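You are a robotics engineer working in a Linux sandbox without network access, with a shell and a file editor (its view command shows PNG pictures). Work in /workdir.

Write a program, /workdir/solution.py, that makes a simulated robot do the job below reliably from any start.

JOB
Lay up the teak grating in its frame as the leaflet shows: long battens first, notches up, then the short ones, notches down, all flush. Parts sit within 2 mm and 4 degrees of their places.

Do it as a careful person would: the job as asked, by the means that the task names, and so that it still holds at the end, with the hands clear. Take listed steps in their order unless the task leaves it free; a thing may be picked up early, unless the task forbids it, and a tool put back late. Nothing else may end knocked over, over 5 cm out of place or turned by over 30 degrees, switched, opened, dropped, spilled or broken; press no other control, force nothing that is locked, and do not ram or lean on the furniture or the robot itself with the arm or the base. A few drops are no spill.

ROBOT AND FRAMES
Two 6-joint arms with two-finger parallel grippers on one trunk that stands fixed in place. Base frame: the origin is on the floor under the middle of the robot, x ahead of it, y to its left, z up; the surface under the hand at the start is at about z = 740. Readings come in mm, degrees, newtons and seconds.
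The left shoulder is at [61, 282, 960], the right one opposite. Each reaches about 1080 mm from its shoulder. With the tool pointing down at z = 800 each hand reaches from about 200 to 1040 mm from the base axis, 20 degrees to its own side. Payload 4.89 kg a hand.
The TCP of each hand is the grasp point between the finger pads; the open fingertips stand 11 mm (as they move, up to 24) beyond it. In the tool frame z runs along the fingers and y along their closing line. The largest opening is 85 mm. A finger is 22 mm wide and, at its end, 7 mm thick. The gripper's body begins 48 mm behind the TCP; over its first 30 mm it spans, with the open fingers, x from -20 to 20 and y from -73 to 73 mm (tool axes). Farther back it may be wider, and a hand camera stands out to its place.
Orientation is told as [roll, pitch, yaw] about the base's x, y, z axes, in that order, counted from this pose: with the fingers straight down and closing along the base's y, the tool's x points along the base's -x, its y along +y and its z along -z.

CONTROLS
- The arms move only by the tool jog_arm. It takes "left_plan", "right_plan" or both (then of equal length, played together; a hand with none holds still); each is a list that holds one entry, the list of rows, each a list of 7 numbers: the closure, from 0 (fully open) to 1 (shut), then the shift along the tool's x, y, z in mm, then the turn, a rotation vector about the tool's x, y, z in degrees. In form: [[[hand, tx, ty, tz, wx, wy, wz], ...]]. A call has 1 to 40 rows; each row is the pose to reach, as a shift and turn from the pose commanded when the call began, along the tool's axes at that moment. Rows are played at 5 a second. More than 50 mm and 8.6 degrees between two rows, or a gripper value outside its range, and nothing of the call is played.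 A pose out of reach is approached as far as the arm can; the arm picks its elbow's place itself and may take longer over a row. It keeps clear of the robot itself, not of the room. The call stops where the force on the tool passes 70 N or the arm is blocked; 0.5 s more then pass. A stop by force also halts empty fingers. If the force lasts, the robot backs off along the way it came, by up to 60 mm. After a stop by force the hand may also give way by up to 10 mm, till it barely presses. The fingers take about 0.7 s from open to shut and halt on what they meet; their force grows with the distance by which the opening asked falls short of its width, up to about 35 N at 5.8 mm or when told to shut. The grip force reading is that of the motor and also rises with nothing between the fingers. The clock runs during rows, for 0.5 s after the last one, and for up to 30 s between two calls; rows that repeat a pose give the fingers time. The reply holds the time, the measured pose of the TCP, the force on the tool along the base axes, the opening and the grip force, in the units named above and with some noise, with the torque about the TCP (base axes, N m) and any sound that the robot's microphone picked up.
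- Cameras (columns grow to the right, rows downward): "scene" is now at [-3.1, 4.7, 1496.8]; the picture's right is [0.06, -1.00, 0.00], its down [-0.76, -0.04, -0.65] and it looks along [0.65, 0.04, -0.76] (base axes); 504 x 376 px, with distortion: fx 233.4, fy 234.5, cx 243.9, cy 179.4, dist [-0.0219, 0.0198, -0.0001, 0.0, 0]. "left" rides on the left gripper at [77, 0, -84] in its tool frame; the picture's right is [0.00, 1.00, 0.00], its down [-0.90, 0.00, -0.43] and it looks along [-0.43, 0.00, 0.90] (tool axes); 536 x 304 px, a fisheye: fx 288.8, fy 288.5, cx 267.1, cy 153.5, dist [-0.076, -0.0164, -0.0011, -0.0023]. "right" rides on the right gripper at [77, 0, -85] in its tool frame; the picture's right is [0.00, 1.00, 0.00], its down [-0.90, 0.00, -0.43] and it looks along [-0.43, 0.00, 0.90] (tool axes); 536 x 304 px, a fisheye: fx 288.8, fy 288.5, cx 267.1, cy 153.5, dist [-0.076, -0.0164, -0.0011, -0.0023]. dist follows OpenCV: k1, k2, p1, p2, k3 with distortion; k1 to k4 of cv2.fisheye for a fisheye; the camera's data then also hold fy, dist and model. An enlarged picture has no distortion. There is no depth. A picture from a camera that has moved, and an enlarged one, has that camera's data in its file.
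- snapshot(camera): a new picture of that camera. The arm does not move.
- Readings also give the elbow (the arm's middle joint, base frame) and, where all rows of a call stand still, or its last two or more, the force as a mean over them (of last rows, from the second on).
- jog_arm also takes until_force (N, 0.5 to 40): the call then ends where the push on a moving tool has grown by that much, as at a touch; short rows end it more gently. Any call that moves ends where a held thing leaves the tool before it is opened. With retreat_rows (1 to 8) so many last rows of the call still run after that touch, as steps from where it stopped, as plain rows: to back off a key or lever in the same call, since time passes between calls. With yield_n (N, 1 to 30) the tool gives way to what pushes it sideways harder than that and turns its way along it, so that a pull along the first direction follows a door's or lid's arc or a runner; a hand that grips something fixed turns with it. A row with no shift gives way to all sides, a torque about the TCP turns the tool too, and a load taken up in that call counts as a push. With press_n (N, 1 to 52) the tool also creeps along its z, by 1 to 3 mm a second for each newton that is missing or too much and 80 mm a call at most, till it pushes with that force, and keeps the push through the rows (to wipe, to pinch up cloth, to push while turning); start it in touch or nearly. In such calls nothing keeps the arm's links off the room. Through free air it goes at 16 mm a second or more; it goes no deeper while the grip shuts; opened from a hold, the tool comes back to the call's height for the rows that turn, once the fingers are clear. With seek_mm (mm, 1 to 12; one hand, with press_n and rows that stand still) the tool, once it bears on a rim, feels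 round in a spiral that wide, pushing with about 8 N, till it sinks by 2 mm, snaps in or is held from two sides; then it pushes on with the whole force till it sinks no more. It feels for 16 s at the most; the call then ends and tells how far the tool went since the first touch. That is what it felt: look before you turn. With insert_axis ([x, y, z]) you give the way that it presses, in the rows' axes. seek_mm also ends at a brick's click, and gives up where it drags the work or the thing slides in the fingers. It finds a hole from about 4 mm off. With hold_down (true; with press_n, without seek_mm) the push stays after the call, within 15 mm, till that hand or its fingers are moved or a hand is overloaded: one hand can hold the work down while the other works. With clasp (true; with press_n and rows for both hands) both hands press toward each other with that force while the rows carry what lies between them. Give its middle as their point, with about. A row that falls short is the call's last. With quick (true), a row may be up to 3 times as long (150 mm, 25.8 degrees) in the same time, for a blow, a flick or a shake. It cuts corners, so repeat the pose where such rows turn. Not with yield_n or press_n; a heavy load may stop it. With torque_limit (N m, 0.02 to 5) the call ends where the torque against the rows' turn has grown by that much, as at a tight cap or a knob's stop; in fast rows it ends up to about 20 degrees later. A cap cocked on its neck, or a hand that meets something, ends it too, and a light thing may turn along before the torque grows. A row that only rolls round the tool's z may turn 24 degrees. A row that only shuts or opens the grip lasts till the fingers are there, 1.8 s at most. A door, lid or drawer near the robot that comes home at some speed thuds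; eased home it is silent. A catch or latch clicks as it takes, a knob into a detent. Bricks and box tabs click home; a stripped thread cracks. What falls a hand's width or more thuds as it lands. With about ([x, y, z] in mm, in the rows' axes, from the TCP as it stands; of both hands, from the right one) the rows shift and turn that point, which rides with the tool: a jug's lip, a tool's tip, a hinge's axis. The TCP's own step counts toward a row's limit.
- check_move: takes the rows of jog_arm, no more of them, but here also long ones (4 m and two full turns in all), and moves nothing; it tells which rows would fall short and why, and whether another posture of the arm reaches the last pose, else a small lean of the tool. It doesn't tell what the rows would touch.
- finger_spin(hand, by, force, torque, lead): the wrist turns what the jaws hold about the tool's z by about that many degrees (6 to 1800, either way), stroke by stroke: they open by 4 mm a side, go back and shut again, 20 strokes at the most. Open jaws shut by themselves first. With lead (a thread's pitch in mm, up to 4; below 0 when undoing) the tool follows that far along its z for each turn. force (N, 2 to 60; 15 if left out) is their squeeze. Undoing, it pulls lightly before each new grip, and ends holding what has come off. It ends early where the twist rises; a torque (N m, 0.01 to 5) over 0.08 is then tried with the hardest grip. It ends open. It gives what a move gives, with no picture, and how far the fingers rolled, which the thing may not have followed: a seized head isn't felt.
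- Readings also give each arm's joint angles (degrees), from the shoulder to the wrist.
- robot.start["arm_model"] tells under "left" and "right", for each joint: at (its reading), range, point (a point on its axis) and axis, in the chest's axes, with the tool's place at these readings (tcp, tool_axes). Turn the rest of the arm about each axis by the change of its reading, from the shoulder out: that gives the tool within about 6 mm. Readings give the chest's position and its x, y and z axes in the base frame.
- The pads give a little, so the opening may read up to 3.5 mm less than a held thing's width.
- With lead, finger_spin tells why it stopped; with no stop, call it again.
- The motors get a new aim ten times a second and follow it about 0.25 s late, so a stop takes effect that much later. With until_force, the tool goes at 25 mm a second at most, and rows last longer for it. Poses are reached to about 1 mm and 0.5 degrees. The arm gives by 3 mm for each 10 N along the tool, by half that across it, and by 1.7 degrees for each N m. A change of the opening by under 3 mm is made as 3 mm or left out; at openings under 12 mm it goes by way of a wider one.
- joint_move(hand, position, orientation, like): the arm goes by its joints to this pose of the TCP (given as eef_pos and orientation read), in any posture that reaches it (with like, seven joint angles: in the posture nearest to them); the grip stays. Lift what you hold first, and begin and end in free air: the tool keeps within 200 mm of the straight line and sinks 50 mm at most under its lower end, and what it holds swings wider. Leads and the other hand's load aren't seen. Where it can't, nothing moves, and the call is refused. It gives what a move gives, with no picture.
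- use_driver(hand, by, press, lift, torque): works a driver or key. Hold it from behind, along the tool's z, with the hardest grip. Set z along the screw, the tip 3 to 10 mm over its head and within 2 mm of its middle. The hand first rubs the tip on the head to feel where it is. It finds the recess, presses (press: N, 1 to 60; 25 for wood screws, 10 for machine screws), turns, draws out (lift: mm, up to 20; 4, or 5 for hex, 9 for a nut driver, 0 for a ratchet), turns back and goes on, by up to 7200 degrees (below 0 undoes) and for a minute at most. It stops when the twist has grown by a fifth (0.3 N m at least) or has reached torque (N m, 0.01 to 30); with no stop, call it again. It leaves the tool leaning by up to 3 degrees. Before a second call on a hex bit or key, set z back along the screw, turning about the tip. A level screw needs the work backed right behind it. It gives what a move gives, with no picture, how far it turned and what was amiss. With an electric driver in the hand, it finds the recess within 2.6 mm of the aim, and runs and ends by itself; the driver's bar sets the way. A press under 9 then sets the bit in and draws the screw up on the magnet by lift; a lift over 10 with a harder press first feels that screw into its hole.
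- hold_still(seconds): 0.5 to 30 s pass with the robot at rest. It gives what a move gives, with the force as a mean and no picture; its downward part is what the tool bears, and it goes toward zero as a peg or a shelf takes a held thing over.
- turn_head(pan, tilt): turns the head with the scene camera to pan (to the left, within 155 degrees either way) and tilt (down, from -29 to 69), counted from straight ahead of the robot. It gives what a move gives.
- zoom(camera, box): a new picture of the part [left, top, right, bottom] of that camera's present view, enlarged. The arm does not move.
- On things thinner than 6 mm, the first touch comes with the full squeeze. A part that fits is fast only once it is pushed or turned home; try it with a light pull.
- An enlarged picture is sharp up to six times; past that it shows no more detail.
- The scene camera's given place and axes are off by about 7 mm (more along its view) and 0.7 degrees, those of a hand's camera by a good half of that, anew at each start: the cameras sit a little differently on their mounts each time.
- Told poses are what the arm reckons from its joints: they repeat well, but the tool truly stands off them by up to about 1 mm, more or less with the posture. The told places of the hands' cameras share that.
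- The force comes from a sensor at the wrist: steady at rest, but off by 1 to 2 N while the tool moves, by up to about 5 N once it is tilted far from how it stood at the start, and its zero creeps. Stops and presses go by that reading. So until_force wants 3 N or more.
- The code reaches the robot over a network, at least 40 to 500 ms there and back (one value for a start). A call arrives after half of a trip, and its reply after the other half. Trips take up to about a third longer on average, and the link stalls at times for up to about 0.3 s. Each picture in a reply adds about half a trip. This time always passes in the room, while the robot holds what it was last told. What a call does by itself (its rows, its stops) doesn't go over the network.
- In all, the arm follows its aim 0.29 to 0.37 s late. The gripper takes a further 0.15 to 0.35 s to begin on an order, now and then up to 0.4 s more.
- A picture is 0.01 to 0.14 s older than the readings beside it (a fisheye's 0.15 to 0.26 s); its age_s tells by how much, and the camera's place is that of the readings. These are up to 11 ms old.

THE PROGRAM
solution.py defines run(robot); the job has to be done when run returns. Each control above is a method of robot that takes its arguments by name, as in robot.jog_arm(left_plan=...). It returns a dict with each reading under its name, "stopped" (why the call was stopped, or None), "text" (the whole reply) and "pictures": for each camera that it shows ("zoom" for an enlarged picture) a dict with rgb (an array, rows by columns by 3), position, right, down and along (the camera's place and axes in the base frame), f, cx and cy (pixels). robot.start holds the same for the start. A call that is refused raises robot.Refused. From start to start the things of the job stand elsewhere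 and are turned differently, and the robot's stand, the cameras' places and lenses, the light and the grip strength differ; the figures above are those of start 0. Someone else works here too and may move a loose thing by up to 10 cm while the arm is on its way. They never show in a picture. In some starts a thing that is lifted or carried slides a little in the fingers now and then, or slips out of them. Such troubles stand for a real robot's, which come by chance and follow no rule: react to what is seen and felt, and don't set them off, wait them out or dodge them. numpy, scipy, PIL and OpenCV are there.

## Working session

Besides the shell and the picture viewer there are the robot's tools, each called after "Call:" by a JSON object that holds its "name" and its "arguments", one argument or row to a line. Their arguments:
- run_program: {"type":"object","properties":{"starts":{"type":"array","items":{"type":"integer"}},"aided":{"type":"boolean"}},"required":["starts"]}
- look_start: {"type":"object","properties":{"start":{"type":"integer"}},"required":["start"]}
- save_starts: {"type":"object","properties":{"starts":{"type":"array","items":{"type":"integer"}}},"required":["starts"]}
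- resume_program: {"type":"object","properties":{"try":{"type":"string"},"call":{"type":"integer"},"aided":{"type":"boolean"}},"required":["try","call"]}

Start 0 reads:
time: 0.0
left_eef_pos: [560.6, 288.9, 1016.9]
left_orientation: [-0.1, 0.0, -0.1]
left_wrist_force: [0.0, 0.0, 0.0]
left_wrist_torque: [0.0, 0.0, 0.0]
left_width: 85.2
left_grasp_force: 0.1
left_joint angles: [-0.4, 3.8, 0.0, 104.9, 108.7, 89.9, -0.5]
left_elbow: [88.1, 412.9, 1383.9]
right_eef_pos: [653.5, -228.1, 993.8]
right_orientation: [0.0, 0.0, -0.1]
right_wrist_force: [0.0, 0.0, 0.0]
right_wrist_torque: [0.0, 0.0, 0.0]
right_width: 85.2
right_grasp_force: 0.0
right_joint angles: [5.5, 19.0, 0.0, 89.8, 108.8, 90.0, 5.6]
right_elbow: [196.9, -400.0, 1361.9]
chest position: [0.1, 0.1, 960.1]
chest axes: [[1.0, -0.0004, 0.0], [0.0004, 1.0, 0.0], [0.0, 0.0, 1.0]]
head pan, tilt: [3.2, 49.3]
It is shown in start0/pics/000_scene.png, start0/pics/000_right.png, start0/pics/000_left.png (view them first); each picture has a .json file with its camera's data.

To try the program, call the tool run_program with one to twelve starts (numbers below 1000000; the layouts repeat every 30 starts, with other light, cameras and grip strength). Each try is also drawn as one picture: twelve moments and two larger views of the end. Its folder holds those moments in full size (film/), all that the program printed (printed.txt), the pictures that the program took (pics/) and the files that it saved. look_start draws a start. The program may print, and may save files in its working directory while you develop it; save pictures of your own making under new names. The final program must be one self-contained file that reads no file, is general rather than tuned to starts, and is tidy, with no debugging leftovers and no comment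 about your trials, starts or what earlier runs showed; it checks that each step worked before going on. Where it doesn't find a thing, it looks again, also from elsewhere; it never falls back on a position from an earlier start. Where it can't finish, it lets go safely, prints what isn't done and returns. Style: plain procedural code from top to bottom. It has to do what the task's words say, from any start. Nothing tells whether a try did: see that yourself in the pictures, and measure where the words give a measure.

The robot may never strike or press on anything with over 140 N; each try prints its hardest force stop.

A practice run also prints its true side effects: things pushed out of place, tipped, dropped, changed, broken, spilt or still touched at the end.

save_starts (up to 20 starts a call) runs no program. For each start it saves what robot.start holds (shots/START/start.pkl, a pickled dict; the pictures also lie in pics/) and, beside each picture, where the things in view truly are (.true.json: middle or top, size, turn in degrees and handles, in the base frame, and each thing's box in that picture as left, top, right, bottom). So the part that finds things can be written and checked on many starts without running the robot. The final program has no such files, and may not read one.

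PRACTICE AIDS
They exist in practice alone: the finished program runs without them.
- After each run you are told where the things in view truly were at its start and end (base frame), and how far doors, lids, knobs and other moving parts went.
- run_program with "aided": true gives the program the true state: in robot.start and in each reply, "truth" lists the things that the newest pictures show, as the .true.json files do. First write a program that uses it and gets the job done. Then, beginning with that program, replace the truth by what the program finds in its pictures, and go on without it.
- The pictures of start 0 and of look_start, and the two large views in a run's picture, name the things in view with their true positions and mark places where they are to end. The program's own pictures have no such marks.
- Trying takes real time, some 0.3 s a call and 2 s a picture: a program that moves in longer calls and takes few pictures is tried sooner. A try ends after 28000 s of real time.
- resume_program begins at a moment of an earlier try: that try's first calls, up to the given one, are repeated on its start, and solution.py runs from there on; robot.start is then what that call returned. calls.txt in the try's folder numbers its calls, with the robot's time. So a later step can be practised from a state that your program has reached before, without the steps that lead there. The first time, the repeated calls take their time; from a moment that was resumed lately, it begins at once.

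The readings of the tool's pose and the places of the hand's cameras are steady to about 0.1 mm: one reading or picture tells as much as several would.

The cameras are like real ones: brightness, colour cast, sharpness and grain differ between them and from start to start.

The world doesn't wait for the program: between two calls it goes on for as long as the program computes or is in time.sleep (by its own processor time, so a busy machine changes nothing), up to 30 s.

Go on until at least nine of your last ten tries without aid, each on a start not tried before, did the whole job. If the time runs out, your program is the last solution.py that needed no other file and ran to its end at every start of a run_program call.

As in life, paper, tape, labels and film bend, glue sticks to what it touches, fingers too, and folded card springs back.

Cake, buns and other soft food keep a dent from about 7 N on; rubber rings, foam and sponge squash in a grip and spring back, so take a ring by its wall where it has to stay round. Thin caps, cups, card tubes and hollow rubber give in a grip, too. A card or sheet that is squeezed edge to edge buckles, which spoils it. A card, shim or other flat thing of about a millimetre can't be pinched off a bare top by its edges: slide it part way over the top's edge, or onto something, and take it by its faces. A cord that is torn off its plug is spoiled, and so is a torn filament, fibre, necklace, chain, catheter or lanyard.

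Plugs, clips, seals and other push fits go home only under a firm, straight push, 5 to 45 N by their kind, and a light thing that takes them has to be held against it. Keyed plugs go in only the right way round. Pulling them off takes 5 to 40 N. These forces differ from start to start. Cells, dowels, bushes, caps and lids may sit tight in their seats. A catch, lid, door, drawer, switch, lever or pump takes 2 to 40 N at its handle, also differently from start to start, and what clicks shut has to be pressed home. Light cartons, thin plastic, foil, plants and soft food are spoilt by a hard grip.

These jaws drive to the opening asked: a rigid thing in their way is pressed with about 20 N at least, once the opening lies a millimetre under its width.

```bash
cd /workdir; ls -laR . | head -50; cat start0/pics/*.json; nproc; free -g; python3 -c "import cv2, scipy, numpy; print(cv2.__version__, scipy.__version__, numpy.__version__)"
```

```text
.:
total 16
drwxr-xr-x  4 agent agent 4096 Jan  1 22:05 .
drwxr-xr-x 22 root  root  4096 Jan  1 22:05 ..
drwxr-xr-x  2 agent agent 4096 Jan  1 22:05 pics
drwxr-xr-x  3 agent agent 4096 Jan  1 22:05 start0

./pics:
total 8
drwxr-xr-x 2 agent agent 4096 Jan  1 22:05 .
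drwxr-xr-x 4 agent agent 4096 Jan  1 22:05 ..

./start0:
total 12
drwxr-xr-x 3 agent agent 4096 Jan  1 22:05 .
drwxr-xr-x 4 agent agent 4096 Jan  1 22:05 ..
drwxr-xr-x 2 agent agent 4096 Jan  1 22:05 pics

./start0/pics:
total 808
drwxr-xr-x 2 agent agent   4096 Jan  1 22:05 .
drwxr-xr-x 3 agent agent   4096 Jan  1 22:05 ..
-rw-r--r-- 1 agent agent    273 Jan  1  1970 000_left.json
-rw-r--r-- 1 agent agent 243037 Jan  1  1970 000_left.png
-rw-r--r-- 1 agent agent    270 Jan  1  1970 000_right.json
-rw-r--r-- 1 agent agent 249934 Jan  1  1970 000_right.png
-rw-r--r-- 1 agent agent    268 Jan  1  1970 000_scene.json
-rw-r--r-- 1 agent agent 306754 Jan  1  1970 000_scene.png
{"position": [484.8, 289.2, 1101.0], "right": [0.0027, 1.0, -0.0029], "down": [0.9028, -0.0011, 0.4301], "along": [0.4301, -0.0038, -0.9028], "f": 288.8, "cx": 267.1, "cy": 153.5, "fy": 288.5, "dist": [-0.076, -0.0164, -0.0011, -0.0023], "model": "fisheye", "age_s": 0.174}{"position": [577.1, -228.5, 1079.7], "right": [0.002, 1.0, -0.0012], "down": [0.903, -0.0013, 0.4296], "along": [0.4295, -0.002, -0.903], "f": 288.8, "cx": 267.1, "cy": 153.5, "fy": 288.5, "dist": [-0.076, -0.0164, -0.0011, -0.0023], "model": "fisheye", "age_s": 0.232}{"position": [-3.1, 4.7, 1496.8], "right": [0.0551, -0.9985, 0.0], "down": [-0.757, -0.0418, -0.6521], "along": [0.6511, 0.0359, -0.7582], "f": 233.4, "cx": 243.9, "cy": 179.4, "fy": 234.5, "dist": [-0.0219, 0.0198, -0.0001, 0.0, 0], "model": "radial", "age_s": 0.029}2
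               total        used        free      shared  buff/cache   available
Mem:               3           0           3           0           0           3
Swap:              0           0           0
4.12.0 1.16.1 2.3.5
```

View /workdir/start0/pics/000_scene.png

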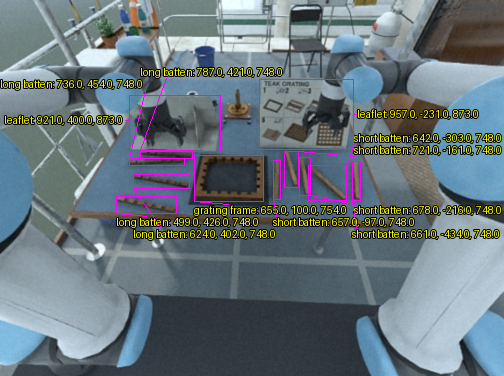

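View /workdir/start0/pics/000_right.png

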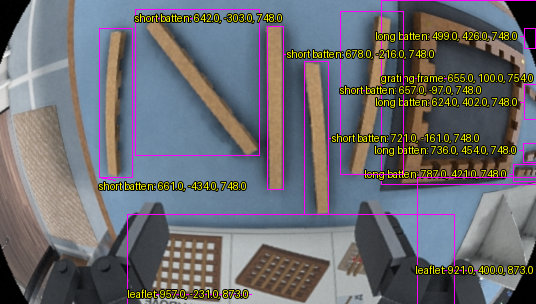

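View /workdir/start0/pics/000_left.png

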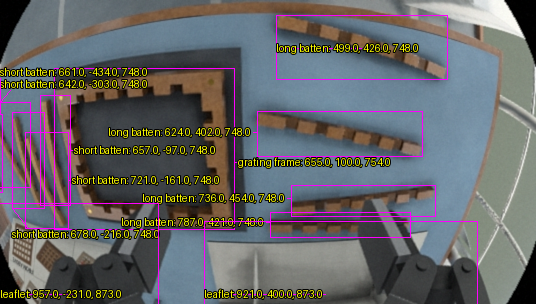

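Call:
{"name": "save_starts", "arguments": {
  "starts": [0,1,2,3,4,5,6,7,8,9,10,11,12,13,14,15,16,17,18,19]
}}

```text
shots/0: start.pkl, pics/000_scene.true.json, pics/000_right.true.json, pics/000_left.true.json
shots/1: start.pkl, pics/000_scene.true.json, pics/000_right.true.json, pics/000_left.true.json
shots/2: start.pkl, pics/000_scene.true.json, pics/000_right.true.json, pics/000_left.true.json
shots/3: start.pkl, pics/000_scene.true.json, pics/000_right.true.json, pics/000_left.true.json
shots/4: start.pkl, pics/000_scene.true.json, pics/000_right.true.json, pics/000_left.true.json
shots/5: start.pkl, pics/000_scene.true.json, pics/000_right.true.json, pics/000_left.true.json
shots/6: start.pkl, pics/000_scene.true.json, pics/000_right.true.json, pics/000_left.true.json
shots/7: start.pkl, pics/000_scene.true.json, pics/000_right.true.json, pics/000_left.true.json
shots/8: start.pkl, pics/000_scene.true.json, pics/000_right.true.json, pics/000_left.true.json
shots/9: start.pkl, pics/000_scene.true.json, pics/000_right.true.json, pics/000_left.true.json
shots/10: start.pkl, pics/000_scene.true.json, pics/000_right.true.json, pics/000_left.true.json
shots/11: start.pkl, pics/000_scene.true.json, pics/000_right.true.json, pics/000_left.true.json
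shots/12: start.pkl, pics/000_scene.true.json, pics/000_right.true.json, pics/000_left.true.json
shots/13: start.pkl, pics/000_scene.true.json, pics/000_right.true.json, pics/000_left.true.json
shots/14: start.pkl, pics/000_scene.true.json, pics/000_right.true.json, pics/000_left.true.json
shots/15: start.pkl, pics/000_scene.true.json, pics/000_right.true.json, pics/000_left.true.json
shots/16: start.pkl, pics/000_scene.true.json, pics/000_right.true.json, pics/000_left.true.json
shots/17: start.pkl, pics/000_scene.true.json, pics/000_right.true.json, pics/000_left.true.json
shots/18: start.pkl, pics/000_scene.true.json, pics/000_right.true.json, pics/000_left.true.json
shots/19: start.pkl, pics/000_scene.true.json, pics/000_right.true.json, pics/000_left.true.json
```

Call:
{"name": "save_starts", "arguments": {
  "starts": [20,21,22,23,24,25,26,27,28,29]
}}

```text
shots/20: start.pkl, pics/000_scene.true.json, pics/000_right.true.json, pics/000_left.true.json
shots/21: start.pkl, pics/000_scene.true.json, pics/000_right.true.json, pics/000_left.true.json
shots/22: start.pkl, pics/000_scene.true.json, pics/000_right.true.json, pics/000_left.true.json
shots/23: start.pkl, pics/000_scene.true.json, pics/000_right.true.json, pics/000_left.true.json
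shots/24: start.pkl, pics/000_scene.true.json, pics/000_right.true.json, pics/000_left.true.json
shots/25: start.pkl, pics/000_scene.true.json, pics/000_right.true.json, pics/000_left.true.json
shots/26: start.pkl, pics/000_scene.true.json, pics/000_right.true.json, pics/000_left.true.json
shots/27: start.pkl, pics/000_scene.true.json, pics/000_right.true.json, pics/000_left.true.json
shots/28: start.pkl, pics/000_scene.true.json, pics/000_right.true.json, pics/000_left.true.json
shots/29: start.pkl, pics/000_scene.true.json, pics/000_right.true.json, pics/000_left.true.json
```

```bash
cd /workdir; ls -R shots/0; cat shots/0/pics/000_scene.true.json; python3 -c "
import pickle
d=pickle.load(open('shots/0/start.pkl','rb'))
for k,v in d.items():
    if k=='pictures':
        for c,p in v.items(): print(c,{a:(b if a!='rgb' else b.shape) for a,b in p.items()})
    else: print(k,':',v)
"
```

```text
shots/0:
pics
start.pkl

shots/0/pics:
000_left.json
000_left.png
000_left.true.json
000_right.json
000_right.png
000_right.true.json
000_scene.json
000_scene.png
000_scene.true.json
{"time_s": 0.0, "things": [{"name": "grating frame", "centre": [655.0, 100.0, 754.0], "size": [276.0, 236.0, 22.0], "yaw": -90.0, "tilt": 0, "foot_top_z": [743.0, 765.0], "box": [194, 155, 263, 201]}, {"name": "long batten", "centre": [499.0, 426.0, 748.0], "size": [248.0, 16.0, 16.0], "yaw": -101.0, "tilt": 0, "foot_top_z": [740.0, 756.0], "box": [116, 196, 176, 213]}, {"name": "long batten", "centre": [624.0, 402.0, 748.0], "size": [248.0, 16.0, 16.0], "yaw": -100.0, "tilt": 0, "foot_top_z": [740.0, 756.0], "box": [133, 174, 189, 188]}, {"name": "long batten", "centre": [736.0, 454.0, 748.0], "size": [248.0, 16.0, 16.0], "yaw": -85.0, "tilt": 0, "foot_top_z": [740.0, 756.0], "box": [129, 158, 184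, 165]}, {"name": "long batten", "centre": [787.0, 421.0, 748.0], "size": [248.0, 16.0, 16.0], "yaw": 87.0, "tilt": 0, "foot_top_z": [740.0, 756.0], "box": [140, 150, 192, 158]}, {"name": "short batten", "centre": [657.0, -97.0, 748.0], "size": [208.0, 16.0, 16.0], "yaw": -6.0, "tilt": 0, "foot_top_z": [740.0, 756.0], "box": [273, 160, 280, 199]}, {"name": "short batten", "centre": [721.0, -161.0, 748.0], "size": [208.0, 16.0, 16.0], "yaw": 7.0, "tilt": 0, "foot_top_z": [740.0, 756.0], "box": [284, 151, 298, 187]}, {"name": "short batten", "centre": [678.0, -216.0, 748.0], "size": [208.0, 16.0, 16.0], "yaw": 0.0, "tilt": 0, "foot_top_z": [740.0, 756.0], "box": [299, 157, 310, 195]}, {"name": "short batten", "centre": [642.0, -303.0, 748.0], "size": [208.0, 16.0, 16.0], "yaw": -146.0, "tilt": 0, "foot_top_z": [740.0, 756.0], "box": [308, 165, 346, 200]}, {"name": "short batten", "centre": [661.0, -434.0, 748.0], "size": [208.0, 16.0, 16.0], "yaw": 168.0, "tilt": 0, "foot_top_z": [740.0, 756.0], "box": [352, 161, 360, 200]}, {"name": "leaflet", "centre": [957.0, -231.0, 873.0], "size": [420.0, 193.0, 265.0], "yaw": -90.0, "tilt": 0, "foot_top_z": [740.0, 1005.0], "box": [259, 79, 353, 149]}, {"name": "leaflet", "centre": [921.0, 400.0, 873.0], "size": [420.0, 193.0, 265.0], "yaw": 90.0, "tilt": 0, "foot_top_z": [740.0, 1005.0], "box": [129, 95, 220, 151]}]}stopped : None
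text : time: 0.0
left_eef_pos: [560.6, 288.9, 1016.9]
left_orientation: [-0.1, 0.0, -0.1]
left_wrist_force: [0.0, 0.0, 0.0]
left_wrist_torque: [0.0, 0.0, 0.0]
left_width: 85.2
left_grasp_force: 0.1
left_joint angles: [-0.4, 3.8, 0.0, 104.9, 108.7, 89.9, -0.5]
left_elbow: [88.1, 412.9, 1383.9]
right_eef_pos: [653.5, -228.1, 993.8]
right_orientation: [0.0, 0.0, -0.1]
right_wrist_force: [0.0, 0.0, 0.0]
right_wrist_torque: [0.0, 0.0, 0.0]
right_width: 85.2
right_grasp_force: 0.0
right_joint angles: [5.5, 19.0, 0.0, 89.8, 108.8, 90.0, 5.6]
right_elbow: [196.9, -400.0, 1361.9]
chest position: [0.1, 0.1, 960.1]
chest axes: [[1.0, -0.0004, 0.0], [0.0004, 1.0, 0.0], [0.0, 0.0, 1.0]]
head pan, tilt: [3.2, 49.3]
time : 0.0
left_eef_pos : [560.6, 288.9, 1016.9]
left_orientation : [-0.1, 0.0, -0.1]
left_wrist_force : [0.0, 0.0, 0.0]
left_wrist_torque : [0.0, 0.0, 0.0]
left_width : 85.2
left_grasp_force : 0.1
left_joint angles : [-0.4, 3.8, 0.0, 104.9, 108.7, 89.9, -0.5]
left_elbow : [88.1, 412.9, 1383.9]
right_eef_pos : [653.5, -228.1, 993.8]
right_orientation : [0.0, 0.0, -0.1]
right_wrist_force : [0.0, 0.0, 0.0]
right_wrist_torque : [0.0, 0.0, 0.0]
right_width : 85.2
right_grasp_force : 0.0
right_joint angles : [5.5, 19.0, 0.0, 89.8, 108.8, 90.0, 5.6]
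right_elbow : [196.9, -400.0, 1361.9]
chest position : [0.1, 0.1, 960.1]
chest axes : [[1.0, -0.0004, 0.0], [0.0004, 1.0, 0.0], [0.0, 0.0, 1.0]]
head pan, tilt : [3.2, 49.3]
scene {'position': array([  -3.1,    4.7, 1496.8]), 'right': array([ 0.0551, -0.9985,  0.    ]), 'down': array([-0.757 , -0.0418, -0.6521]), 'along': array([ 0.6511,  0.0359, -0.7582]), 'f': 233.4, 'cx': 243.9, 'cy': 179.4, 'fy': 234.5, 'dist': array([-0.0219,  0.0198, -0.0001,  0.    ,  0.    ]), 'model': 'radial', 'age_s': 0.029, 'rgb': (376, 504, 3)}
right {'position': array([ 577.1, -228.5, 1079.7]), 'right': array([ 0.002 ,  1.    , -0.0012]), 'down': array([ 0.903 , -0.0013,  0.4296]), 'along': array([ 0.4295, -0.002 , -0.903 ]), 'f': 288.8, 'cx': 267.1, 'cy': 153.5, 'fy': 288.5, 'dist': array([-0.076 , -0.0164, -0.0011, -0.0023]), 'model': 'fisheye', 'age_s': 0.232, 'rgb': (304, 536, 3)}
left {'position': array([ 484.8,  289.2, 1101. ]), 'right': array([ 0.0027,  1.    , -0.0029]), 'down': array([ 0.9028, -0.0011,  0.4301]), 'along': array([ 0.4301, -0.0038, -0.9028]), 'f': 288.8, 'cx': 267.1, 'cy': 153.5, 'fy': 288.5, 'dist': array([-0.076 , -0.0164, -0.0011, -0.0023]), 'model': 'fisheye', 'age_s': 0.174, 'rgb': (304, 536, 3)}
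arm_model : {'left': {'at': [-0.41, 3.77, 0.0, 104.87, 108.66, 89.91, -0.48], 'range': [[-170.0, 170.0], [-95.0, 112.0], [0.0, 0.0], [2.0, 164.0], [-66.0, 273.0], [-170.0, 170.0], [-175.0, 175.0]], 'point': [[60.0, 420.0, 0.0], [61.0, 282.0, 0.0], [61.0, 282.0, 0.0], [88.0, 413.2, 424.1], [459.5, 415.9, 298.8], [460.4, 288.9, 298.8], [560.4, 289.4, 198.8]], 'axis': [[0.0, 0.0, -1.0], [-0.0072, 1.0, 0.0], [0.0, 0.0, 0.0], [-0.0072, 1.0, 0.0], [0.0072, -1.0, 0.0], [1.0, 0.0072, 0.0004], [-0.0004, 0.0016, 1.0]], 'slides': [False, False, False, False, False, False, False], 'tcp': [560.5, 289.2, 56.8], 'tool_axes': [[-1.0, 0.0012, -0.0004], [0.0012, 1.0, -0.0016], [0.0004, -0.0016, -1.0]]}, 'right': {'at': [5.52, 18.98, 0.0, 89.8, 108.77, 90.0, 5.58], 'range': [[-170.0, 170.0], [-95.0, 112.0], [0.0, 0.0], [2.0, 164.0], [-66.0, 273.0], [-170.0, 170.0], [-175.0, 175.0]], 'point': [[60.0, -420.0, 0.0], [46.7, -282.6, 0.0], [46.7, -282.6, 0.0], [196.9, -399.7, 401.9], [566.3, -364.0, 275.7], [554.1, -237.6, 275.7], [653.6, -228.0, 175.7]], 'axis': [[0.0, 0.0, 1.0], [-0.0962, 0.9954, 0.0], [0.0, 0.0, 0.0], [-0.0962, 0.9954, 0.0], [0.0962, -0.9954, 0.0], [-0.9954, -0.0962, 0.0001], [-0.0001, 0.0, -1.0]], 'slides': [False, False, False, False, False, False, False], 'tcp': [653.6, -228.0, 33.7], 'tool_axes': [[-1.0, 0.0009, 0.0001], [0.0009, 1.0, 0.0], [-0.0001, 0.0, -1.0]]}}
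```

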